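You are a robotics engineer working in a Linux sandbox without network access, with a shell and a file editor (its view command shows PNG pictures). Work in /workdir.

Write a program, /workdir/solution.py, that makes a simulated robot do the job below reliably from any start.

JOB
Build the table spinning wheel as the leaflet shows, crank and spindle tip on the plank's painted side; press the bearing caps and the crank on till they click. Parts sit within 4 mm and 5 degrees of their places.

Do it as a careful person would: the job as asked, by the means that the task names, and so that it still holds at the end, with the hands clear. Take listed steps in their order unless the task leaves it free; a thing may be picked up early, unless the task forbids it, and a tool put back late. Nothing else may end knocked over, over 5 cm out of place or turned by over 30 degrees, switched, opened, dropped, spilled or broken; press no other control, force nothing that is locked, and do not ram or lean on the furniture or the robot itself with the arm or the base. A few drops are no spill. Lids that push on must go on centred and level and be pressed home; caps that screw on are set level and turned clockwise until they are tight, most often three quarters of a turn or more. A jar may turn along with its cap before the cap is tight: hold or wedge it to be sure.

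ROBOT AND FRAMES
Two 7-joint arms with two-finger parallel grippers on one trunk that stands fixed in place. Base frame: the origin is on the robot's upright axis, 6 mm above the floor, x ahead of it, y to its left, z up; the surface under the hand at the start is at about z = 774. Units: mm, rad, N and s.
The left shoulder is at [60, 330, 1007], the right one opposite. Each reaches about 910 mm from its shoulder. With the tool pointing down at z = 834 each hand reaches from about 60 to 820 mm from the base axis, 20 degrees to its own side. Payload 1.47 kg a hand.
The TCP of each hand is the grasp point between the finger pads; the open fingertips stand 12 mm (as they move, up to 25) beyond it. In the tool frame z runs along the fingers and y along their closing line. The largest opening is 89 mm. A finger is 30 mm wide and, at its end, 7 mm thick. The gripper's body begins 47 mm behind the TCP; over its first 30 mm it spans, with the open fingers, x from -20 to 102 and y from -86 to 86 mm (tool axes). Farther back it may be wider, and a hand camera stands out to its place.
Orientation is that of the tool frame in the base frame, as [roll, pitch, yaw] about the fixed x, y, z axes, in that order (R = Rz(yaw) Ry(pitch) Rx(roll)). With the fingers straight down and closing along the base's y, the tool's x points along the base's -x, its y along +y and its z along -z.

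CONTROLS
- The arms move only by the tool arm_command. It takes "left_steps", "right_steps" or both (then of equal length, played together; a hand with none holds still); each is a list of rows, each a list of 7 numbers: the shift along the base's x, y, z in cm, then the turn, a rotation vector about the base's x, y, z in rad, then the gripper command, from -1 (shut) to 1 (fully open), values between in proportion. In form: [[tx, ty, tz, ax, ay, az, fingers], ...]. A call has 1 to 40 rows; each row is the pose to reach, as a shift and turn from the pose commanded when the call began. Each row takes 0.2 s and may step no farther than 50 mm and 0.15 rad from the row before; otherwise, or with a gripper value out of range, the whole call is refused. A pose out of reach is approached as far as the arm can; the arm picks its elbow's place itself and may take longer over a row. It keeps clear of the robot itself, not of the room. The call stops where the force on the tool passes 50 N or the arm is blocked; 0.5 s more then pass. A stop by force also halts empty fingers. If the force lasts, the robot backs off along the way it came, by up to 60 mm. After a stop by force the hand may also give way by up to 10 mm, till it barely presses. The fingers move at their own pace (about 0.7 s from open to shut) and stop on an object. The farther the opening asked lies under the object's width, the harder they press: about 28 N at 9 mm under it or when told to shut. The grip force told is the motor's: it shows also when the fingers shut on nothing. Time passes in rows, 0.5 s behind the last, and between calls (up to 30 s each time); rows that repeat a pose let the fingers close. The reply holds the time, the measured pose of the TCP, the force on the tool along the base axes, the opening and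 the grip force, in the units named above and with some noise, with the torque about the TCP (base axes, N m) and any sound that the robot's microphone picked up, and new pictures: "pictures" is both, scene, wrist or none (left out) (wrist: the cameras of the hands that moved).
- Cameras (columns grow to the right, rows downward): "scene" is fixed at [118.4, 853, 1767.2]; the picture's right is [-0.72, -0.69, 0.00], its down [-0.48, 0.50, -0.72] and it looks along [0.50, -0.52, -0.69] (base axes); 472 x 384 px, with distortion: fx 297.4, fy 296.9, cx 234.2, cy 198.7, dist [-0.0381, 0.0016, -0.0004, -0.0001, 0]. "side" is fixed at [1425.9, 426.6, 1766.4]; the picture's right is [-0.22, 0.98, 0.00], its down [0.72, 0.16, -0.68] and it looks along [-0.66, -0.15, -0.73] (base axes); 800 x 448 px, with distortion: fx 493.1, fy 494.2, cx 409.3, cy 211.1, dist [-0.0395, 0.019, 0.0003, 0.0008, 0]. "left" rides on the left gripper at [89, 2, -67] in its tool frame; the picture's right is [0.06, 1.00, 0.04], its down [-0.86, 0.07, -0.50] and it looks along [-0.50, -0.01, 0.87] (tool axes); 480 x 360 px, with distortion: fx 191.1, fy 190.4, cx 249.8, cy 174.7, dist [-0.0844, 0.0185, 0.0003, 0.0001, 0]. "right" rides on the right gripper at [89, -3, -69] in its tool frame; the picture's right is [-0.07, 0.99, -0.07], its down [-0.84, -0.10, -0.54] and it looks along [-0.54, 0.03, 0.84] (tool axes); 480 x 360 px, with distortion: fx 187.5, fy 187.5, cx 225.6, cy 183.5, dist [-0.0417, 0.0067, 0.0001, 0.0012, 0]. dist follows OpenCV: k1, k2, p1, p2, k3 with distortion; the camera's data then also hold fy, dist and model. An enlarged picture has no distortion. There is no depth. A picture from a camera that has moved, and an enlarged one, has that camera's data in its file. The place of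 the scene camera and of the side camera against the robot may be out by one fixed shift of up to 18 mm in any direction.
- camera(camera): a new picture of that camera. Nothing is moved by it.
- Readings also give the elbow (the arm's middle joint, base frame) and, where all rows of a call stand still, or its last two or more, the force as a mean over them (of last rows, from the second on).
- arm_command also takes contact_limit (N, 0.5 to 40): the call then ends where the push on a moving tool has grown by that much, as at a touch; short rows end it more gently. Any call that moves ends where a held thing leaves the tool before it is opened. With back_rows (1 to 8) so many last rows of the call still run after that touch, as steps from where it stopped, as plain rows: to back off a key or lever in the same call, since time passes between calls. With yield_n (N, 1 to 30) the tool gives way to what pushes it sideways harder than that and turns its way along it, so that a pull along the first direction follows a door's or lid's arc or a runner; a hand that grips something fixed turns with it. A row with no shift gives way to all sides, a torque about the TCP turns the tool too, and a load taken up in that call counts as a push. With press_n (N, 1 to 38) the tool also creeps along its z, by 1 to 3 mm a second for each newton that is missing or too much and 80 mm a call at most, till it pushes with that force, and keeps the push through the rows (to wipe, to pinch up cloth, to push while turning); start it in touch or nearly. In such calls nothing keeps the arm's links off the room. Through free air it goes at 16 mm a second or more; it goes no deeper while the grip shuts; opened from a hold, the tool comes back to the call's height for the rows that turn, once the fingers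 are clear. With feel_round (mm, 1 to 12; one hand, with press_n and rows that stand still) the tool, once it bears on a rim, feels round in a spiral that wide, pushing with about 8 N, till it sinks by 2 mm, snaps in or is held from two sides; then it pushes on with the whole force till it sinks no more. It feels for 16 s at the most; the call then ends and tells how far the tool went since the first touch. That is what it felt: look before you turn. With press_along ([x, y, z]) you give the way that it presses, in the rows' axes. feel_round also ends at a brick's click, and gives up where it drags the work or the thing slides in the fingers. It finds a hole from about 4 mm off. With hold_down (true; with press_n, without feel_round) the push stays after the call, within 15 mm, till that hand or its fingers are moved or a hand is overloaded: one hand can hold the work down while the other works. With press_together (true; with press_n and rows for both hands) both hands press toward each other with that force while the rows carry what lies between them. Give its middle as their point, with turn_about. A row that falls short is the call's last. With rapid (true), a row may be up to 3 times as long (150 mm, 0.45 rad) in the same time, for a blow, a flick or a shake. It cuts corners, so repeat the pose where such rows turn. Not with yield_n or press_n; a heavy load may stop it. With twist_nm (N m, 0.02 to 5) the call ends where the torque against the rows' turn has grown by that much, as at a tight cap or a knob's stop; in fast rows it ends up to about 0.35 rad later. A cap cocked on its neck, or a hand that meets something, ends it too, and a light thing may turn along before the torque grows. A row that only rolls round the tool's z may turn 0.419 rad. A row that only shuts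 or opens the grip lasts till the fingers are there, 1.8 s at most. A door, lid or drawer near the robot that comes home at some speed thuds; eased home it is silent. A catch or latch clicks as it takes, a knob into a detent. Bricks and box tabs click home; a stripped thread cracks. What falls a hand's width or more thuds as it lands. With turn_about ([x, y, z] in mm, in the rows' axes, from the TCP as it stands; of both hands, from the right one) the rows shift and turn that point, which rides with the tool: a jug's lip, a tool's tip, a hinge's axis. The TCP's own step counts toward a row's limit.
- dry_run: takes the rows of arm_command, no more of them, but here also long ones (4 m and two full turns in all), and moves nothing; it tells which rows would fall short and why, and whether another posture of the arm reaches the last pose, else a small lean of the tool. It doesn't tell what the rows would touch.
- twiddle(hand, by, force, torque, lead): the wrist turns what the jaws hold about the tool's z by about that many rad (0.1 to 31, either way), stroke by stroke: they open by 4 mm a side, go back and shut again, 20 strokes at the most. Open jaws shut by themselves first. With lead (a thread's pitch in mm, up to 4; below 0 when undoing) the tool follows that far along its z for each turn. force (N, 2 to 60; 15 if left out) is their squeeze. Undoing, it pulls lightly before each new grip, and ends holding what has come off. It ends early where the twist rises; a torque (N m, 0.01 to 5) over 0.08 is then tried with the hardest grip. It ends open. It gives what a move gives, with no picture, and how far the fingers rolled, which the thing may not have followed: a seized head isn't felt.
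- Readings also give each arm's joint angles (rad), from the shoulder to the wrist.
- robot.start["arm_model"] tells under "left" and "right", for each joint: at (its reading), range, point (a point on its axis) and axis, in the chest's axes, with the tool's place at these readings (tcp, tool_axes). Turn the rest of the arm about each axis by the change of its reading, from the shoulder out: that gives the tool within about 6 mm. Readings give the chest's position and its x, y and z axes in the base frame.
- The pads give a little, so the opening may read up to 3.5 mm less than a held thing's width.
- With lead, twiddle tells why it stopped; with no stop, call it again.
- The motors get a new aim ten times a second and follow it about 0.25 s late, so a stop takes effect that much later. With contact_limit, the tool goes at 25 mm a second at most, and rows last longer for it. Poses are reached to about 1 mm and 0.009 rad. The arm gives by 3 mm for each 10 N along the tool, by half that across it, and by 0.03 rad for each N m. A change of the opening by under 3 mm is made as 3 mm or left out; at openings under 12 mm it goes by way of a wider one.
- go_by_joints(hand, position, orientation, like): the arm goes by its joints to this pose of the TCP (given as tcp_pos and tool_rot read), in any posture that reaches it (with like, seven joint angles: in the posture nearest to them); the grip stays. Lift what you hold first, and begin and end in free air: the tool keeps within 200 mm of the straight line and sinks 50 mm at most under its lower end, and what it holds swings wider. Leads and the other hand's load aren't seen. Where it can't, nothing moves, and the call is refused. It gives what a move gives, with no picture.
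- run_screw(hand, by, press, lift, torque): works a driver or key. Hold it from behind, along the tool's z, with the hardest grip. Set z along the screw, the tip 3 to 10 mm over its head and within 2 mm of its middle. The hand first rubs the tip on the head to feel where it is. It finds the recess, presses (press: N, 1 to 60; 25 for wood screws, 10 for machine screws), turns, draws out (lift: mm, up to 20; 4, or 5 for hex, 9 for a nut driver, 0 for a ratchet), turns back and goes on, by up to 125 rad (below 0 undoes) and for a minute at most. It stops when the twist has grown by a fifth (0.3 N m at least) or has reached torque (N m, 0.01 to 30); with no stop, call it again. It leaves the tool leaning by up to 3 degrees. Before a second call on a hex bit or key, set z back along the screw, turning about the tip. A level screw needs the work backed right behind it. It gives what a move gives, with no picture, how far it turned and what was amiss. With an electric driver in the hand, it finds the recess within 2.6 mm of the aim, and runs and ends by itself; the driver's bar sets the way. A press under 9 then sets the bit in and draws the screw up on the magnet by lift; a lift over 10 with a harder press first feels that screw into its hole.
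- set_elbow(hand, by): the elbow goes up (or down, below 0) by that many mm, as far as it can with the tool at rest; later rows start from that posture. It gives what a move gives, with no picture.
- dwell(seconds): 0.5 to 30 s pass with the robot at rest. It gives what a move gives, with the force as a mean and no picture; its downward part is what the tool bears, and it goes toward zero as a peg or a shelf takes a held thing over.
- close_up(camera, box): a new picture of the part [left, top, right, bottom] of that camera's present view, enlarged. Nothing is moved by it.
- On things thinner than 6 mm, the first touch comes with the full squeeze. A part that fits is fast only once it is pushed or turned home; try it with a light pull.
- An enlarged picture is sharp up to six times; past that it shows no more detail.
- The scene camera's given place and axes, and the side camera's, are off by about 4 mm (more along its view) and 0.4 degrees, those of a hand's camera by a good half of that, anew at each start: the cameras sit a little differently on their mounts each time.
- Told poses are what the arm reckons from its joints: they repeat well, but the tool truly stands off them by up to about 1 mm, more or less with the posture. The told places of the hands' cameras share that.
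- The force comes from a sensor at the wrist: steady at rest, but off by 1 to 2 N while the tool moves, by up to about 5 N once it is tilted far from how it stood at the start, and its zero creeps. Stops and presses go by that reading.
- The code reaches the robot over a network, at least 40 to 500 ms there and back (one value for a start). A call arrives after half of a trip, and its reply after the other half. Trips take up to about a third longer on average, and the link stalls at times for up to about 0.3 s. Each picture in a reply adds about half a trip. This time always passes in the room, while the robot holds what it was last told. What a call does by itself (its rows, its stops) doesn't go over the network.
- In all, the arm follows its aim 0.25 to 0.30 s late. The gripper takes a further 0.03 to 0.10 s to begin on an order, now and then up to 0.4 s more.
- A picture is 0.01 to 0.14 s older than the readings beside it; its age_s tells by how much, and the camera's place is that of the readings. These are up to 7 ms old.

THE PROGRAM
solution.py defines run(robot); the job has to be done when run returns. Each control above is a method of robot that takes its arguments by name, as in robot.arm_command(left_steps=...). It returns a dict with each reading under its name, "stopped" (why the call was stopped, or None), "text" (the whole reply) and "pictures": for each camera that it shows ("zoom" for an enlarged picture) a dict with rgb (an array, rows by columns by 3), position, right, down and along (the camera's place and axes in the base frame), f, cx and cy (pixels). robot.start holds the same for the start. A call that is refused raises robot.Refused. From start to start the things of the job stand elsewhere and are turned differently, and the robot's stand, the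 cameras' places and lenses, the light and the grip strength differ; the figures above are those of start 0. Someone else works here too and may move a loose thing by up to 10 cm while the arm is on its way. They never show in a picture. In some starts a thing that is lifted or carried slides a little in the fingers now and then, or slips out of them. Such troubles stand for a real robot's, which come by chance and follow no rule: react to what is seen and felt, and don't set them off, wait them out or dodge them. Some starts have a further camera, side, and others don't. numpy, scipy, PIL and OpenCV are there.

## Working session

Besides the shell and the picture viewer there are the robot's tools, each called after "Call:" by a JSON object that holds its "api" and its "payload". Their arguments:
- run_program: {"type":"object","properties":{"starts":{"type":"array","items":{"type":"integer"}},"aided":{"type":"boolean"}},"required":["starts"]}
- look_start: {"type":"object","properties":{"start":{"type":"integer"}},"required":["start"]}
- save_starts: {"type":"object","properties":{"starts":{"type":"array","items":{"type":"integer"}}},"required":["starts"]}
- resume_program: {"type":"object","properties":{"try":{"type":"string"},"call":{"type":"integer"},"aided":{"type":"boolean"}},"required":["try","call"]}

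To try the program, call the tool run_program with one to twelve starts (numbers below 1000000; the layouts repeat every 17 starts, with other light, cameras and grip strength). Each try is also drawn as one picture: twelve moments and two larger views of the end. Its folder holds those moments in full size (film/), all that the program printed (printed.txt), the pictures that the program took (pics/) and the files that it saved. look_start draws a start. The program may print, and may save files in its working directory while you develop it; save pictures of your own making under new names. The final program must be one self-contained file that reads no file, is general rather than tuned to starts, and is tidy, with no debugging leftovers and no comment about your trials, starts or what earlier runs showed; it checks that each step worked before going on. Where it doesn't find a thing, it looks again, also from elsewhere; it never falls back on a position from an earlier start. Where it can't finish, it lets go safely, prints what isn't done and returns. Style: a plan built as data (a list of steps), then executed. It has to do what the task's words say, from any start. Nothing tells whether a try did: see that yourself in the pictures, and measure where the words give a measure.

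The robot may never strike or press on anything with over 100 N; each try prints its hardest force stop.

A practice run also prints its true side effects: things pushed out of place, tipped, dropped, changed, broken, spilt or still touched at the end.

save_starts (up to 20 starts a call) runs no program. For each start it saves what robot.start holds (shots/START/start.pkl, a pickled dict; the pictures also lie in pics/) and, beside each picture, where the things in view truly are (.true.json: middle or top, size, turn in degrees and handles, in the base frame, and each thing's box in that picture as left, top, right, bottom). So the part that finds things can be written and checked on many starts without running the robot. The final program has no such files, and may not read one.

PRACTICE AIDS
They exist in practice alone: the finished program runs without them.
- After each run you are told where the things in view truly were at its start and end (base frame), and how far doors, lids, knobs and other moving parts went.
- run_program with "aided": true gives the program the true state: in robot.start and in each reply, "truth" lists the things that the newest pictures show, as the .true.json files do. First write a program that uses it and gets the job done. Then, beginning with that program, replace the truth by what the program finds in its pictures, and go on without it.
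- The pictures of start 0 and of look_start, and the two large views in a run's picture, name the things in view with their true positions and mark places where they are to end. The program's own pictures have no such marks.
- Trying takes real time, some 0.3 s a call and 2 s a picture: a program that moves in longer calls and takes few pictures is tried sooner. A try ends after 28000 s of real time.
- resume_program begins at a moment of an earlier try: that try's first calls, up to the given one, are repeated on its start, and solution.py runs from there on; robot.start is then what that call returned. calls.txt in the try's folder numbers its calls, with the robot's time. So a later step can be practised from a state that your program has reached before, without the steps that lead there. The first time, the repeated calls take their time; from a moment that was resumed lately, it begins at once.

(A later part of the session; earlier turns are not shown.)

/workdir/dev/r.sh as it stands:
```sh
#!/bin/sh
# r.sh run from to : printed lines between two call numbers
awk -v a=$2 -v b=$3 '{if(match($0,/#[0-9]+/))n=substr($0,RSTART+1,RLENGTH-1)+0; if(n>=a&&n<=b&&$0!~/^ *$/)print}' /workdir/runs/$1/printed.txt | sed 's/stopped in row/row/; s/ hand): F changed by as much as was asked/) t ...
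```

```bash
cd /workdir; cat dev/reloc.py; grep -n "def relocate" -A45 src/k_scout.py
```

```text
# replay of relocate: as recorded, and with the model displaced on purpose
exec(open('dev/lib.py').read())
import re
rng=np.random.default_rng(0)
for r in sys.argv[1:]:
    D=loadrun('runs/'+r);t=open(f'runs/{r}/printed.txt').read();out=[]
    M=list(re.finditer(r'#(\d+) slab (\[.*?\]|None)',t))[2:]
    for k,m in list(enumerate(M))[:3]+(list(enumerate(M))[-3:] if len(M)>3 and '78' not in r else []):
        n=int(m[1]);l=D['log'][n-1];res=[]
        for trial in range(2):
            w=builderat(D,n-1);N=stateat(D,n-1);b=w.bench;v=viewof(l,N['fix'],N['bal'][l['cam']])
            s=min(b.supports,key=lambda s:norm(v.project(s.pose[:3,3])-v.size/2));P=s.pose.copy()
            w.look_down_on=lambda *a:None
            for a in w.arms: a.look=lambda *a:v
            if trial:
                a=rng.uniform(0,7);T=b.standing_on(s);b.standing_on=lambda s:T;b.slide(s,shifted(turned(P,rot(Z*rng.uniform(-.2,.2)),P[:3,3]),rng.uniform(5,90)*np.array([np.cos(a),np.sin(a),0])))
            S=[];_f=find_slab
            def find_slab(*a):
                x=_f(*a);S.append(x.support);return x
            w.relocate(s);find_slab=_f
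            res.append('%.0f(%.2f)'%(norm(apply(s.pose-P,s.shape.corners),axis=1).max(),S[0]))
        out.append('%s%s'%('P' if s is b.plank else 'b','/'.join(res).replace('0.','.')))
    print(r,' '.join(out),flush=True)
217:    def relocate(self, support):
218-        """Looks whether the plank or a board has been moved, by its own edges and those of all that stands on it."""
219-        bench, arm, centre = self.bench, self.viewer(support.middle), support.pose[:3, 3]
220-        self.look_down_on(arm, centre, 470)
221-        view, blockers = self.sight(arm, centre, support.shape.radius + 100)
222-        whole = slab_shape(bench.scale, *(PLANK_SIZE if support is bench.plank else BOARD_SIZE))
223-        for thing in bench.standing_on(support) + [support] * (support is bench.plank):
224-            rows, local = thing.shape.edges(apply(inv(thing.pose), view.eye))[::3], inv(support.pose) @ thing.pose
225-            points, *ways = np.hsplit(rows[view.unhidden(thing.shape, thing.pose, rows[:, :3], blockers)], 3)
226-            whole.mark(apply(local, points), *(way @ local[:3, :3].T for way in ways))
227-        sights = [(view, self.hand_blockers())]
228-        stayed = fit(whole, support.pose, sights, STANDING, reaches=(4, 2, 1.5))
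229-        moved = find_slab(whole, support.pose, sights)
230-        if moved.support > max(CLEAR, stayed.support + 0.1):
231-            bench.slide(support, pose(rot(Z * heading(moved.pose)), [*moved.pose[:2, 3], centre[2]]))
232-
233-    def match(self, thing, sights, slack, least=LIKELY, **options):
234-        """Corrects the thing's pose by the sights; whether they show it there."""
235-        frame, score = refit(thing.shape, thing.pose, sights, slack, **options)
236-        if score > least:
237-            thing.pose = thing.kind.alike(frame, thing.pose) if thing.kind else frame
238-        return score > least
239-
240-    def close_sights(self, part, margin=0):
241-        points = np.vstack([part.corners + way * margin for way in circle(4)])
242-        return self.two_sights(points, 200 + part.shape.radius, part=part)
243-
244-    def match_seated(self, part, sights):
245-        """Like match; one of the sights is enough, since spokes may hide the part in the other."""
246-        return any(self.match(part, chosen, SEATED) for chosen in (sights, sights[:1], sights[1:]))
247-
248-    def look_closely(self, part):
249-        return self.match_seated(part, self.close_sights(part))
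250-
251-    def update(self, arm, thing, slack, **options):
252-        """Looks at a thing from where the arm is."""
253-        return self.match(thing, [self.sight(arm, thing.corners)], slack, **options)
254-
255-    def update_load(self, arm):
256-        """Sees how the part sits in the fingers; the first look, before it is lifted, is the yardstick."""
257-        load, tool = arm.load, arm.pose
258-        ray = tool[:3, :3] @ unit(Z * 8 - arm.mount[:3, 3])
259-        load.part.pose = before = shifted(tool @ load.offset, ray * (load.bias or 0))
260-        pivot = apply(inv(load.offset), Z * 8)
261-        sights = [self.sight(arm, load.part.corners)]
262-        if not any(self.match(load.part, sights, HELD, least, axes=tool[:3, [2, 0, 1]], pivot=pivot, slide=LONGEST_SLIDE, droop=droop)
```

```bash
cd /workdir; grep -n "POSSIBLE\b.*=\|CLEAR" src/*.py; sed -n 1,216p src/k_scout.py; sed -n 262,290p src/k_scout.py
```

```text
src/k_scout.py:6:SURE, CLEAR, LIKELY, POSSIBLE = 0.75, 0.48, 0.36, 0.26
src/k_scout.py:195:                if best_score > CLEAR:
src/k_scout.py:213:        if matches[0][1] < CLEAR:
src/k_scout.py:230:        if moved.support > max(CLEAR, stayed.support + 0.1):
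# ---------------------------------------------------------------------------- looking round

CALIBRATION_VIEWS = (340, -2.1, 0), (330, -0.8, -0.6), (520, 0, 0), (330, 0.8, 0.3), (340, 2.1, -0.3)
PLANK_AREAS = (560, 30), (600, 150), (600, -120), (470, 0), (700, 0)
BOARD_AREAS = (640, 340), (640, 220), (640, 460), (520, 340), (740, 340)
SURE, CLEAR, LIKELY, POSSIBLE = 0.75, 0.48, 0.36, 0.26
AMID_CLUTTER = 0.7  # what a match is worth beside the work, where other things may look like the part
DEPTH_NOISE, LONGEST_SLIDE, WIDEST_DROOP = 2.5, 26, 1.2


class Scout(Mover):
    """Finds the things with the hand cameras and keeps the bench up to date."""

    def __init__(self, robot):
        super().__init__(robot)
        self.last_seen = {}

    def hand_blockers(self):
        return ([(gripper_shape(round(arm.opening)), arm.pose) for arm in self.arms]
                + [(arm.load.part.shape, arm.pose @ arm.load.offset) for arm in self.arms if arm.load])

    def sight(self, arm, points, margin=10.0):
        """An enlarged picture of the points, and what may hide things in it."""
        blockers = [(thing.shape, thing.pose) for thing in self.bench.parts + self.bench.supports]
        return arm.look(points, margin), blockers + self.hand_blockers()

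    def look_down_on(self, arm, centre, distance, aside=0.0, part=None):
        way = Z + rot(Z * aside) @ unit((arm.shoulder - centre) * [1, 1, 0]) * (0.55 if aside else 0.15)
        self.go_to_see(arm, centre, distance, lambda tools, eyes: 5 * angle(eyes - centre, way)
                       + 0.4 * abs(arm.posture(tools).roll), part)

    def two_sights(self, points, distance, arm=None, part=None):
        centre, sights = (points.min(0) + points.max(0)) / 2, []
        arm = arm or self.viewer(centre)
        for aside in (-1.1, 1.1):
            self.look_down_on(arm, centre, distance, aside * arm.side, part)
            sights.append(self.sight(arm, points))
        return sights

    def survey(self):
        self.bench = Bench()
        self.calibrate()
        self.take_stock([self.find_board(arm) for arm in self.arms[::-1]])
        self.bench.surveyed = True
        self.find_missing()

    def spot_plank(self, arm):
        for x, y in PLANK_AREAS:
            centre = np.array([x, y, self.bench.table + PLANK_SIZE[2]])
            self.look_down_on(arm, centre, 470)
            found = spot_plank(arm.look(centre, 300), centre, self.bench.scale)
            if found is not None:
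                return found
        raise Trouble("the plank was not found")

    def sight_plank(self, arm, shape, rough):
        """Fits the plank's sockets in the arm's present view, from a pose that may be 20 mm off."""
        sockets = apply(rough, SOCKETS * shape.scale)
        views = [arm.look(group, 32) for group in (sockets[:2], sockets[2:])]
        shifts = grid(np.arange(-20, 21), np.arange(-20, 21), [0])
        starts = [shifted(rough, unit(rough[:3, 3] - views[0].eye) * depth) for depth in range(-28, 29, 4)]
        scores = np.array([sum(view.likeness(shape, start, shifts, 1.5, []) for view in views) for start in starts])
        start, shift = np.unravel_index(scores.argmax(), scores.shape)
        result = fit(shape, shifted(starts[start], shifts[shift]), [(view, self.hand_blockers()) for view in views],
                     (10, 10, 10, 0.02, 0.02, 0.05), pivot=0 * Z, reaches=(4, 3, 2, 1, 0.7, 0.7))
        if result.support > SURE:
            return Sighting(arm, views[0].told, inv(views[0].pose) @ result.pose, shape.scale, result.information)
        return None

    def feel_plank(self, arm, plank):
        """The height of the plank's top, by a light touch of the fingertips."""
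        tools = np.array([plank @ pose(rot(Z * turn) @ DOWN, (x, 0, fingertip(18) + 10))
                          for turn in (0, PI) for x in (-40, 0, 100)])
        arm.asked_opening = 18
        self.travel(arm, tools[arm.strain(shifted(tools, Z * 200)).argmin()])
        if not arm.nudge(-Z * 18, pace=1.5, contact_limit=3)["stopped"]:
            raise Trouble("the plank is not where it was seen")
        height = arm.pose[2, 3] - fingertip(arm.opening)
        self.withdraw(arm)
        arm.asked_opening = FULL_OPENING
        return height

    def calibrate(self):
        """Measures the plank, and on it how the cameras truly sit on the hands."""
        bench, sightings = self.bench, []
        for arm in self.arms:
            plank = self.spot_plank(arm)
            for distance, roll, lean in CALIBRATION_VIEWS:
                self.go_to_see(arm, plank[:3, 3], distance, lambda tools, eyes: 2 * abs(tools[:, 2, 0] + lean)
                               + 2 * abs(arm.posture(tools).roll - roll))
                seen = self.sight_plank(arm, plank_shape(bench.scale), plank)
                if seen:
                    sightings.append(seen)
                    plank, bench.scale, seats, worst = calibrate(sightings, self.arms)
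                    arm.correction = seats[arm]
            if sum(seen.arm is arm for seen in sightings) < 4 or worst > 8:
                raise Trouble("the views of the plank do not agree")
        plank, bench.scale, seats, _ = calibrate(sightings, self.arms, [self.feel_plank(arm, plank)])
        for arm in self.arms:
            arm.correction = seats[arm]
        bench.plank = Thing(plank_shape(bench.scale), plank)
        bench.table = plank[2, 3] - PLANK_SIZE[2] * bench.scale

    def find_board(self, arm):
        """Finds the parts board on the arm's side; returns the spots on it and two sights of them."""
        shape = slab_shape(self.bench.scale, *BOARD_SIZE)
        for x, y in BOARD_AREAS:
            centre = np.array([x, y * arm.side, self.bench.table + BOARD_SIZE[2] * shape.scale])
            self.look_down_on(arm, centre, 470)
            found = find_slab(shape, pose(position=centre), [(arm.look(centre, shape.radius + 100), self.hand_blockers())])
            if found.support > 0.5:
                break
        else:
            raise Trouble(f"no parts board was found on the {arm.name}")
        board = Thing(shape, found.pose)
        self.bench.boards.append(board)
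        sights = self.two_sights(np.vstack([board.corners, board.middle + Z * 170]), 340, arm)
        spots = apply(board.pose, grid(*[np.arange(-half, half, 2.5) for half in shape.corners.max(0)[:2]], [0]))
        arm.balance = white_balance(sights[0][0], spots)
        for view, _ in sights:
            view.balance = arm.balance
        return spots, sights

    def take_stock(self, looks):
        """Finds the parts on the boards, the large ones first since they may hide others."""
        bench = self.bench
        wheels = [self.best_match(WHEEL, [scaled(WHEEL.stored, bench.scale)], *look, STORED)[1] for look in looks]
        for kind in sorted((step.kind for step in PLAN), key=lambda kind: -kind.shape(1).radius):
            look = looks[np.argmax(wheels) if kind in WHEEL_PARTS else np.argmin(wheels)]
            part, score = self.best_match(kind, [scaled(kind.stored, bench.scale)], *look, STORED)
            if score < POSSIBLE:
                continue
            bench.parts.append(part)
            foot = pose(rot(Z * heading(part.pose)), [*part.pose[:2, 3], bench.boards[0].pose[2, 3]])
            if kind.cradle:
                bench.cradles.append(Thing(cradle_shape(bench.scale, *kind.cradle), foot))
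            if kind.stored[2, 3] < 0:
                bench.holes.append(foot[:3, 3])
            for _, sights in looks:
                for _, blockers in sights:
                    blockers.append((part.shape, part.pose))

    def best_match(self, kind, rests, spots, sights, slack, step=2.5):
        """The likeliest further part of this kind on the spots, and its agreement with the pictures."""
        shape = kind.shape(self.bench.scale)
        for part in self.bench.parts:
            spots = spots[norm((spots - part.middle)[:, :2], axis=1) > 15]
        fits = [fit(shape, start, sights, slack, reaches=(4, 3, 2, 1.2, 1))
                for start in search(shape, kind.turns, rests, spots, sights, step, min(3 + 2 * len(rests), 30))]
        matches = []
        for result in fits:
            unhidden = sum(len(view.edges(shape, result.pose, [])[0]) for view, _ in sights)
            matches.append((Thing(shape, result.pose, kind), agreement(shape, result, sights, max(120, 0.65 * unhidden))))
        part, score = max((match for match in matches if self.bench.has_room_for(match[0])),
                          key=lambda match: match[1], default=(None, 0))
        if part and kind is WHEEL:
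            part.pose = right_way_round(part, sights)
        return part, score

    def lose(self, part):
        self.bench.parts = [other for other in self.bench.parts if other is not part]
        self.last_seen[part.kind] = part.middle

    def missing(self):
        known = self.bench.parts + [arm.load.part for arm in self.arms if arm.load]
        return Counter(step.kind for step in PLAN) - Counter(part.kind for part in known)

    def find_missing(self):
        for kind in self.missing().elements():
            self.find(kind)

    def find(self, kind):
        """Searches the bench for a part that may lie in any way, first round where it was last seen."""
        bench = self.bench
        first = [self.last_seen[kind]] if kind in self.last_seen else [board.middle for board in bench.boards]
        further = sorted(grid((400, 680), (-450, -150, 150, 450), [0]), key=lambda centre: norm(centre - first[0]))
        areas = [(centre, 190, False) for centre in first + further]
        areas.insert(len(first), (first[0], 120, True))
        best, best_score, tried = None, LIKELY, []
        for centre, half, leaning in areas:
            spots = bench.spots(centre, half, 2.5)
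            sights = self.two_sights(spots, 420)
            for _ in range(1 if leaning else 2):
                for place in tried:
                    spots = spots[norm((spots - place)[:, :2], axis=1) > 20]
                part, score = self.best_stray(kind, spots, sights, 2.5, leaning)
                if score < POSSIBLE:
                    break
                tried.append(part.middle)
                part, score = self.make_out(part)
                if part and not bench.is_amid_work(part):
                    score *= AMID_CLUTTER
                if score > best_score:
                    best, best_score = part, score
                if best_score > CLEAR:
                    return bench.add(best)
        if best:
            bench.add(best)

    def best_stray(self, kind, spots, sights, step, leaning):
        """Like best_match, for a part that lies flat or for one that leans on something."""
        scale, table = self.bench.scale, self.bench.table
        if leaning:
            rests, spots = leanings(kind, scale), np.unique(np.vstack([spots, spots * [1, 1, 0] + Z * table]).round(1), axis=0)
        else:
            rests = [resting(kind.shape(scale), down) for down in kind.downs] + [scaled(kind.stored, scale)]
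        return self.best_match(kind, rests, spots, sights, LYING, step)

    def make_out(self, part):
        """The best match for a part that was spotted from afar, by a close look."""
        spots, sights = self.bench.spots(part.middle, 27, 1.5), self.close_sights(part, 35)
        matches = [self.best_stray(part.kind, spots, sights, 1.5, False)]
        if matches[0][1] < CLEAR:
            matches.append(self.best_stray(part.kind, spots, sights, 2, True))
        return max(matches, key=lambda match: match[1])

        if not any(self.match(load.part, sights, HELD, least, axes=tool[:3, [2, 0, 1]], pivot=pivot, slide=LONGEST_SLIDE, droop=droop)
                   for least, droop in ((LIKELY, 0), (LIKELY, WIDEST_DROOP), (POSSIBLE, 0))):
            return False
        farther = apply(load.part.pose - before, pivot) @ ray
        if load.bias is None:
            load.bias, farther = farther, 0
        load.offset = inv(tool) @ shifted(load.part.pose, -ray * (load.bias + farther * (abs(farther) < DEPTH_NOISE)))
        return True

    def update_plank(self, arm, near):
        """Corrects the plank's pose by its sockets round that point."""
        plank = self.bench.plank
        pivot = apply(inv(plank.pose), near) * [1, 1, 0]
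        sockets = SOCKETS * self.bench.scale
        nearest = sockets[np.argsort(norm(sockets - pivot, axis=1))[:2]]
        points = apply(plank.pose, np.vstack([spot + circle(4) * 14 for spot in (pivot, *nearest)]))
        if not self.match(plank, [self.sight(arm, points)], (8, 8, 0.02, 1e-4, 1e-4, 0.01), pivot=pivot):
            raise Trouble("the plank has moved")
```

```bash
cd /workdir; cat src/m_builder.py
```

```text
# ---------------------------------------------------------------------------- building

STEPS = {step.name: step for step in PLAN}
TRIES = 24
TOLERANCE, TILT_TOLERANCE = 4.0, np.radians(5)
SOCKET_REACH = 12  # a foot that is sunk this near to a socket stands in it
TRUE, MENDABLE = 0.75, 2.5  # between these shares of the tolerance a fitted part is set right where it is
CLICK_SHARE = 0.2  # of its depth a part may stand out till it is pressed home


class Builder(Handler):
    """Carries out the steps of the plan."""

    def __init__(self, robot):
        super().__init__(robot)
        self.fitted, self.clicked, self.leaning = {}, set(), set()
        self.tries, self.straightened = Counter(), Counter()
        self.plank_drawn = False

    def drawn_place(self, step):
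        return self.bench.plank.pose @ scaled(step.seat, self.bench.scale)

    def footed_place(self, step, part):
        """The part's place as drawn, reckoned from the feet that it stands on, since these cover the sockets."""
        drawn = self.drawn_place(step)
        if not step.on:
            shift = (part.pose - drawn)[:3, 3] * [1, 1, 0]
            return shifted(drawn, shift * (norm(shift) < SOCKET_REACH))
        shifts = [(self.footed_place(STEPS[name], self.fitted[name]) - self.drawn_place(STEPS[name]))[:3, 3]
                  for name in step.on if name in self.fitted]
        return shifted(drawn, np.mean(shifts or [0 * Z], axis=0))

    def place(self, step):
        """Where the step's part belongs, going by how the parts that bear it really stand."""
        drawn = self.drawn_place(step)
        bearers = [(self.fitted[name], self.drawn_place(STEPS[name])) for name in step.on if name in self.fitted]
        if len(bearers) == len(step.on) == 1:
            return bearers[0][0].pose @ inv(bearers[0][1]) @ drawn
        tops = [apply(part.pose - frame, Z * part.shape.corners[:, 2].max()) for part, frame in bearers]
        return shifted(drawn, np.mean(tops, axis=0) * [1, 1, 0]) if tops else drawn

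    def way(self, step):
        return self.place(step)[:3, :3] @ step.seat[:3, :3].T @ step.way

    def entry(self, step):
        return -self.way(step) * (step.depth * self.bench.scale + HOVER)

    def loose(self, kind):
        return [part for part in self.bench.parts if part.kind is kind and part not in self.fitted.values()]

    def stand_off(self, step):
        return CLICK_SHARE * step.depth if step.press_at and step.name not in self.clicked else 0

    def is_at(self, step, part, place, share):
        """Whether the part is within that share of the tolerance of the place; it cannot truly sit too deep."""
        frame = part.kind.alike(part.pose, place)
        off = apply(frame - place, part.shape.middle) @ self.bench.plank.pose[:3, :3]
        off -= np.clip(off @ step.way, -self.stand_off(step), DEPTH_NOISE * abs(step.way[2])) * np.array(step.way)
        return norm(off) < share * TOLERANCE and norm(rotvec(frame @ inv(place))) < share * TILT_TOLERANCE

    def sits_right(self, step, part, share=1.0):
        return self.is_at(step, part, self.place(step) if step.on else self.footed_place(step, part), share)

    def stands_true(self, step):
        part = self.fitted[step.name]
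        return self.is_at(step, part, self.footed_place(step, part), TRUE)

    def note_fitted(self, step, part):
        part.pose = part.kind.alike(part.pose, self.drawn_place(step))
        self.fitted[step.name] = part

    def plan(self, step):
        """A loose part for the step, how to carry it, and whether that ends at its place."""
        if not self.loose(step.kind):
            raise Trouble(f"no {step.kind.name} was found")
        target, way, troubles = self.place(step), self.way(step), []
        parts = sorted(self.loose(step.kind), key=lambda part: norm(part.middle - target[:3, 3]))
        arms = sorted(self.arms, key=lambda arm: arm.shoulder @ way)
        for part, placers in itertools.product(parts, [arms[:1], arms[1:]] if step.back_at else [arms]):
            try:
                carry, arrives = plan_carry(Obstacles(self.bench, part), self.arms, part, target, self.entry(step), placers)
                last = carry.legs[-1]
                if arrives and step.back_at:
                    self.plan_backing(step, last.arm, last.end @ last.hold)
                return part, carry, arrives
            except Trouble as trouble:
                troubles.append(trouble)
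        raise troubles[0]

    def plan_press(self, step, arms, obstacles):
        """The arm and the pose of its tool for pressing the step's part home."""
        spot = apply(self.fitted[step.name].pose, Z * step.press_at * self.bench.scale)
        for arm, tool in plan_pushes(obstacles, arms, spot, self.way(step)).choices():
            with suppress(Trouble):
                if step.back_at and self.other(arm) in arms:
                    self.plan_backing(step, arm, tool)
                return arm, tool
        raise Trouble(f"no hand can press on the {step.name}")

    def plan_backing(self, step, arm, tool):
        """The pose in which the other hand backs the step's bearer and leaves room for the arm at that pose."""
        backer, way, bearer = self.other(arm), self.way(step), STEPS[step.on[0]]
        spot, drawn = (apply(frame, Z * step.back_at * self.bench.scale)
                       for frame in (self.fitted[bearer.name].pose, self.drawn_place(bearer)))
        station = plan_pushes(Obstacles(self.bench), [backer], spot + way * (way @ (drawn - spot)), -way)
        apart = cKDTree(arm.spine(tool)).query(backer.spine(station.tools()))[0].min(-1)
        station.costs += np.where(apart > 125, np.maximum(190 - apart, 0) / 40, np.inf)
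        hand = gripper_points(60)
        for _, backing in station.choices():
            obstacles = Obstacles(self.bench, further=backer.cloud(backing, gripper_points(0)))
            above = obstacles.lifted(arm, tool, 16, hand)
            if (not obstacles.rise(arm.links(tool), LINK_RADIUS) and np.isfinite(arm.strain(above, 1))
                    and passing_gap([tool, above], 60, backer.cloud(backing, gripper_points(0))) > 12):
                return backing
        raise Trouble(f"the {backer.name} hand cannot back the {bearer.name}")

    def make_room(self, step, arm, tool):
        """Takes the other hand out of the way, or behind the part that the arm will push on."""
        if step.back_at:
            backing = self.plan_backing(step, arm, tool)
            self.park_both()
            self.reach_for(self.other(arm), backing, -self.way(step))
        else:
            self.park(self.other(arm))

    def draw_plank_nearer(self):
        arm, tool, shift = plan_drag(Obstacles(self.bench), self.arms)
        arm.asked_opening, self.plank_drawn = PEG_OPENING, True
        self.travel(arm, tool)
        arm.grip(0)
        arm.nudge(shift, pace=3)
        arm.grip(PEG_OPENING)
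        self.bench.slide(self.bench.plank, shifted(self.bench.plank.pose, shift))
        self.review()

    def fetch(self, step):
        """Gets a part for the step into a grip that can put it in, or to a spot from where that can be done."""
        for part in self.loose(step.kind):
            if self.sits_right(step, part):
                return self.note_fitted(step, part)
        if step.press_at:
            self.look_closely(self.fitted[step.on[0]])
        try:
            part, (_, legs), arrives = self.plan(step)
        except Trouble as trouble:
            if isinstance(trouble, OutOfReach) and not self.plank_drawn:
                return self.draw_plank_nearer()
            self.tries[step] += 3
            if isinstance(trouble, Hemmed) and step.kind in self.last_seen:
                self.shove(self.loose(step.kind)[0])
            for part in self.loose(step.kind):
                self.lose(part)
            raise
        half_in = norm((part.pose - self.place(step))[:3, 3]) < 15
        self.pick(part, legs[0], -self.way(step) if half_in else Z)
        if len(legs) == 2:
            self.hand_over(*legs)
        last = legs[-1]
        if arrives:
            last.arm.load.aim = last.end @ last.hold
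        else:
            self.set_down(last.arm, last.end)

    def aim(self, step, arm):
        """The turn about its own z with which the load can be put in as it is held, or None."""
        load, place = arm.load, self.place(step)
        frames = spun(place, step.kind.turns)
        if load.aim is not None:
            off = norm(carried(frames @ inv(load.offset) - load.aim, np.eye(3) * -30), axis=-1).max(-1)
            if off.min() < 6:
                return inv(place) @ frames[off.argmin()]
        for _, load.aim in held_station(Obstacles(self.bench), arm, frames, self.entry(step)).choices():
            return inv(place) @ load.aim @ load.offset
        return None

    def insert(self, step, arm):
        """Puts the load in its place, or sets it aside if its grip does not serve."""
        load = arm.load
        load.tries += 1
        if load.part.kind is not step.kind or load.tries > 4 or self.aim(step, arm) is None:
            self.put_away(arm)
            raise Trouble(f"the {load.part.kind.name} has to be taken anew")
        aim = load.aim
        self.make_room(step, arm, aim)
        self.offer(arm, shifted(aim, self.entry(step)))
        if not step.on:
            self.update_plank(arm, self.place(step)[:3, 3])
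        seen = [self.update(arm, self.fitted[name], BEARING) for name in step.on]
        if seen and not any(seen) and load.tries == 1:
            raise Trouble(f"the {step.on[0]} is not seen in its place")
        turn = self.aim(step, arm)
        if turn is None or norm(motion(aim, load.aim)[3:]) > 0.25:
            raise Trouble(f"the {step.name} has slid in the fingers")
        target, way = self.place(step) @ turn, self.way(step)
        arm.way_back = [shifted(target, self.entry(step)) @ inv(load.offset)]
        enough = HOME + self.stand_off(step)
        shortfall, offset = self.lower(arm, target, way, step.depth * self.bench.scale, enough), load.offset
        if not -HOME < shortfall < enough and self.update_load(arm):
            shortfall += (arm.pose @ (offset - load.offset))[:3, 3] @ way
        if not -HOME - 1 < shortfall < enough + 1:
            raise Trouble(f"the {step.name} does not go in")
        self.release(arm)
        part = load.part
        part.pose = shifted(part.pose, way * shortfall)
        if not (self.update(arm, part, SEATED) and self.sits_right(step, part)):
            self.check(step, part)
        self.note_fitted(step, part)

    def check(self, step, part):
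        """Makes sure by a close look that the part sits in the step's place."""
        if not self.look_closely(part):
            self.lose(part)
            raise Trouble(f"the {step.name} is gone from its place")
        if not self.sits_right(step, part, share=MENDABLE if self.done(step) else 1):
            raise Trouble(f"the {step.name} sits askew")

    def press_home(self, step):
        still_backed = step.back_at and self.other(self.latest).way_back
        if still_backed:
            arm, tool = self.plan_press(step, [self.latest], self.obstacles(self.latest))
        else:
            arm, tool = self.plan_press(step, self.arms, Obstacles(self.bench))
            self.make_room(step, arm, tool)
        way, backer = self.way(step), self.other(arm) if step.back_at else None
        self.reach_for(arm, shifted(tool, -way * 3), way)
        self.press(arm, way, backer)
        self.withdraw(arm)
        arm.grip(FULL_OPENING)
        if backer:
            self.park_both()
        if not arm.heard_click:
            raise Trouble(f"the {step.name} did not click")

    def straighten(self, step):
        """Takes hold of a fitted part that leans or has shifted, and sets it right."""
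        self.leaning.remove(step.name)
        self.straightened[step.name] += 1
        part = self.fitted[step.name]
        for name in set(step.on) & set(self.fitted):
            self.look_closely(self.fitted[name])
        if not self.look_closely(part) or self.stands_true(step):
            return
        place = part.kind.alike(self.footed_place(step, part), part.pose)
        leg = plan_hold(Obstacles(self.bench, part), self.arms, part)
        self.take_hold(part, leg)
        by = motion(leg.arm.pose, shifted(place, Z * (part.pose - place)[2, 3]) @ inv(leg.arm.load.offset))
        with suppress(self.robot.Refused):
            leg.arm.nudge(by[:3], by[3:], pace=1, contact_limit=TOUCH)
            leg.arm.nudge(Z * min((place - part.pose)[2, 3], -0.5), pace=1.5, contact_limit=TOUCH)
        self.release(leg.arm)

    def advance(self, step):
        """Brings the step one move nearer to being done."""
        holders = [arm for arm in self.arms if arm.load]
        for arm in self.arms:
            arm.heard_click = False
        try:
            if holders:
                self.insert(step, holders[0])
            elif step.name in self.leaning:
                self.straighten(step)
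            elif step.name in self.fitted:
                self.press_home(step)
            else:
                self.fetch(step)
        finally:
            if any(arm.heard_click for arm in self.arms):
                self.clicked.add(step.name)

    def free_hands(self):
        """Takes note of what has been dropped, and takes the hands out from among the things."""
        for arm in (self.latest, self.other(self.latest)):
            if arm.dropped:
                arm.load.part.pose = arm.pose @ arm.load.offset
                self.lose(arm.load.part)
                arm.load = None
        if not any(arm.parked for arm in self.arms):
            self.park_both()
        for arm in self.arms:
            self.withdraw(arm)
            arm.grip(0 if arm.load else FULL_OPENING)

    def review(self):
        """Looks over the bench, unless a load blocks the view; a step whose part has left its place counts as open."""
        self.free_hands()
        loads = [arm.load for arm in self.arms if arm.load]
        if loads:
            return self.relocate(self.bench.plank) if loads[0].tries == 2 else None
        for support in self.bench.supports:
            self.relocate(support)
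        for end in (-1, 1):
            group = {step: self.fitted[step.name] for step in PLAN if step.name in self.fitted and step.seat[0, 3] * end > 0}
            if not group:
                continue
            sights = self.two_sights(np.vstack([part.corners for part in group.values()]), 320)
            for step, part in group.items():
                fine = self.match_seated(part, sights) and self.sits_right(step, part)
                if not (fine or self.joined(step) or self.attempt(self.check, step, part)):
                    del self.fitted[step.name]
        self.leaning = {step.name for step in PLAN
                        if self.done(step) and self.straightened[step.name] < 2 and not self.stands_true(step)}
        for step in PLAN:
            if step.name not in self.fitted and set(step.on) <= set(self.fitted) and step.on and self.missing()[step.kind]:
                part = Thing(step.kind.shape(self.bench.scale), self.place(step), step.kind)
                if self.match(part, self.close_sights(part), LYING):
                    self.bench.add(part)
        self.find_missing()

    def let_go(self):
        self.free_hands()
        for arm in self.arms:
            if arm.load:
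                self.put_away(arm)
        self.park_both()

    def attempt(self, action, *arguments, times=1):
        """Whether the action went through without trouble, in so many tries."""
        for _ in range(times):
            try:
                action(*arguments)
                return True
            except (Trouble, self.robot.Refused, ValueError, LookupError) as trouble:
                print(f"Trouble: {trouble}")
        return False

    def done(self, step):
        return step.name in self.fitted and (not step.press_at or step.name in self.clicked)

    def joined(self, step):
        """Whether a click has made the step's part fast, so that it cannot come out by itself."""
        return any(later.name in self.clicked for later in PLAN[PLAN.index(step):])

    def open_steps(self):
        return [step for step in PLAN if step.name in self.leaning or not self.done(step)]

    def build(self):
        """Works on the first open step; after a trouble and at the end it looks over everything."""
        while self.open_steps():
            step = self.open_steps()[0]
            self.tries[step] += 1
            if self.tries[step] > TRIES:
                return
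            if not (self.attempt(self.advance, step) and self.open_steps()):
                self.attempt(self.review, times=3)


def run(robot):
    builder = Builder(robot)
    if builder.attempt(builder.survey, times=3):
        builder.build()
    builder.attempt(builder.let_go, times=3)
    left = [step.name for step in builder.open_steps()]
    print(f"Not done: {', '.join(left)}" if left else "The spinning wheel is built.")
```

```bash
cd /workdir; export OMP_NUM_THREADS=1 OPENBLAS_NUM_THREADS=1; sed -i 's/if moved.support > max(CLEAR, stayed.support + 0.1):/if moved.support > max(POSSIBLE, stayed.support + 0.07):/' src/k_scout.py; ls runs | tail -30; (timeout 550 python dev/reloc.py 030_start73 030_start74 030_start76 030_start77 030_start78 > tmp/rl1.txt 2>&1 &) ; timeout 550 python dev/reloc.py 030_start80 030_start81 030_start83 030_start84 030_start87 > tmp/rl2.txt 2>&1; sleep 5; cat tmp/rl1.txt tmp/rl2.txt
```

```text
026_start48
026_start49
026_start50
026_start53
026_start54
026_start55
026_start56
026_start58
026_start60
026_start69
027_start61
027_start62
027_start63
027_start64
027_start65
027_start66
027_start71
027_start72
028_start66
029_start65
030_start73
030_start74
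030_start76
030_start77
030_start78
030_start80
030_start81
030_start83
030_start84
030_start87
030_start73 P0(.37)/3(.39) b0(.99)/5(.99) b0(.97)/0(.97)
030_start74 P0(.48)/2(.48) b0(.98)/1(.98) b0(.99)/1(.99)
030_start76 P0(.40)/2(.38) b0(.99)/1(.99) b0(.99)/0(.99)
030_start77 P0(.60)/1(.55) b0(.74)/0(.72) b0(.64)/1(.63) P0(.56)/1(.46) b0(.97)/1(.97) b0(.99)/1(.99)
030_start78 P0(.41)/4(.41) b0(.98)/4(.98) b0(.96)/1(.96)
030_start80 P0(.57)/5(.57) P0(.65)/5(.58) b0(.98)/1(.98) P0(.59)/1(.59) b0(.98)/1(.98) b0(.99)/0(.99)
030_start81 P0(.40)/3(.38) b0(.59)/5(.58) b0(.96)/0(.96) P0(.36)/5(.38) b0(.99)/5(.99) b0(.96)/0(.96)
030_start83 P0(.38)/1(.33) b0(.99)/1(.99) b0(.99)/3(.99)
030_start84 P0(.57)/2(.57) b0(.99)/1(.99) b0(.96)/0(.96) P0(.58)/1(.54) b0(.99)/1(.98) b0(.96)/0(.96)
030_start87 P0(.45)/1(.39) b0(.57)/1(.56) b0(.52)/0(.51) P0(.39)/1(.38) b0(.98)/0(.98) b0(.99)/1(.99)
```

```bash
cd /workdir; cat dev/replay.py; cat dev/resee.py; sh dev/r.sh 030_start80 228 280 | cut -c1-200 | head -90
```

```text
exec(open('dev/lib.py').read())
def fits_of(runs,name):
    for r in runs:
        D=loadrun('runs/'+r)
        for f in D['fits']:
            if f.get('name')!=name: continue
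            N=f['state'];k=BYNAME[name];sh=k.shape(N['s']);b=benchof(N);S=[]
            for n in range(f['n']-f['views']+1,f['n']+1) if f['views']==1 else [l['n'] for l in D['log'][:f['n']] if l['call']=='close_up'][-2:]:
                l=D['log'][n-1]
                S.append((viewof(l,N['fix'],N['bal'][l['cam']]),grippers(l)+[(p.shape,p.pose) for p in b.parts+b.supports if not(p.kind is k and min(norm(p.middle-apply(F,sh.middle)) for F in(f['start'],f['end']))<3)]))
            T=[t for t in (l['truth'] or []) if t['name'].split()[-1]==name.split()[-1]]
            t=min(T,key=lambda t:norm(apply(f['start'],sh.middle)-t['centre'])) if T else None
            yield r,f,sh,S,t
if __name__=='__main__':
    for r,f,sh,S,t in fits_of(sys.argv[2:],sys.argv[1]):
        P,sc=refit(sh,f['start'],S,f['slack'],**f['k'])
        e=lambda P:norm(apply(P,sh.middle)-t['centre']) if t else -1
        print(r[-2:],f['n'],'H' if 'axes' in f['k'] else len(S),'%.2f>%.2f'%(f['score'],sc),'e%.1f>%.1f'%(e(f['end']),e(P)),end=' | ')
# resee.py kind run:n ... : refit again and draw
__name__='x'
exec(open('dev/replay.py').read())
ims=[]
for a in sys.argv[2:]:
    r,ns=a.split(':');ns=set(map(int,ns.split(',')))
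    for r,f,sh,S,t in fits_of([r],sys.argv[1]):
        if f['n'] in ns:
            ns.remove(f['n']);P,sc=refit(sh,f['start'],S,f['slack'],**(dict(f['k'],slide=26) if 'axes' in f['k'] else f['k']))
            for v,b in S:
                im=draw(v,[(sh,P)],b,.75);cv2.putText(im,'%d %.2f'%(f['n'],sc),(4,16),0,.6,(255,255,0),2);ims.append(im)
            if not ns: break
save(vcat([hcat(ims[i:i+4]) for i in range(0,len(ims),4)]))
 #229 see crank 0.63 d[-1. 1.2 0. ] r[ 0. -0. 1.1] 
 #234 see HELD crank 0.55 d[-0.2 0.1 -0.4] r[ 0. 0.1 -0.2] 
 handover lean [52, 0] open 33
 #237 see HELD crank 0.22 d[-16.2 -0.5 26.1] r[ 2.9 -1.9 -8. ] 
 #240 see crank 0.23 d[-0. -0.1 -0.1] r[ 0.4 -0.2 1.6] 
Trouble: the crank was not seen in the left hand
== #240 review
 #246 see HELD crank 0.25 d[-16.4 0.2 26.6] r[ 2.5 -0.8 -9.4] 
 #248 row 6 (left) touch [0.6, -0.1, -0.1]
Trouble: the left hand met something
== #248 review
 #252 see HELD crank 0.22 d[-18.6 -0.5 22.7] r[ 2.9 -1.6 -8.1] 
 #254 row 6 (left) touch [0.8, -0.2, -0.1]
Trouble: the left hand met something
== #254 review
 #259 slab [ 0.7 1.9 -0. ]
 #260 see HELD crank 0.25 d[-0. -0.4 -0. ] r[ 0.4 -1.6 0.1] 
 #262 row 6 (left) touch [0.6, -0.1, -0.3]
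Trouble: the left hand met something
== #262 review
 #266 see HELD crank 0.27 d[-18. -0.4 26.8] r[ 1.6 0.6 -4.4] 
 #269 see HELD crank 0.30 d[-0.2 -0. -0. ] r[0.1 0.6 0. ] 
 #276 short -9.6 w 14.0
Trouble: the crank has to be taken anew
== #279 review
```

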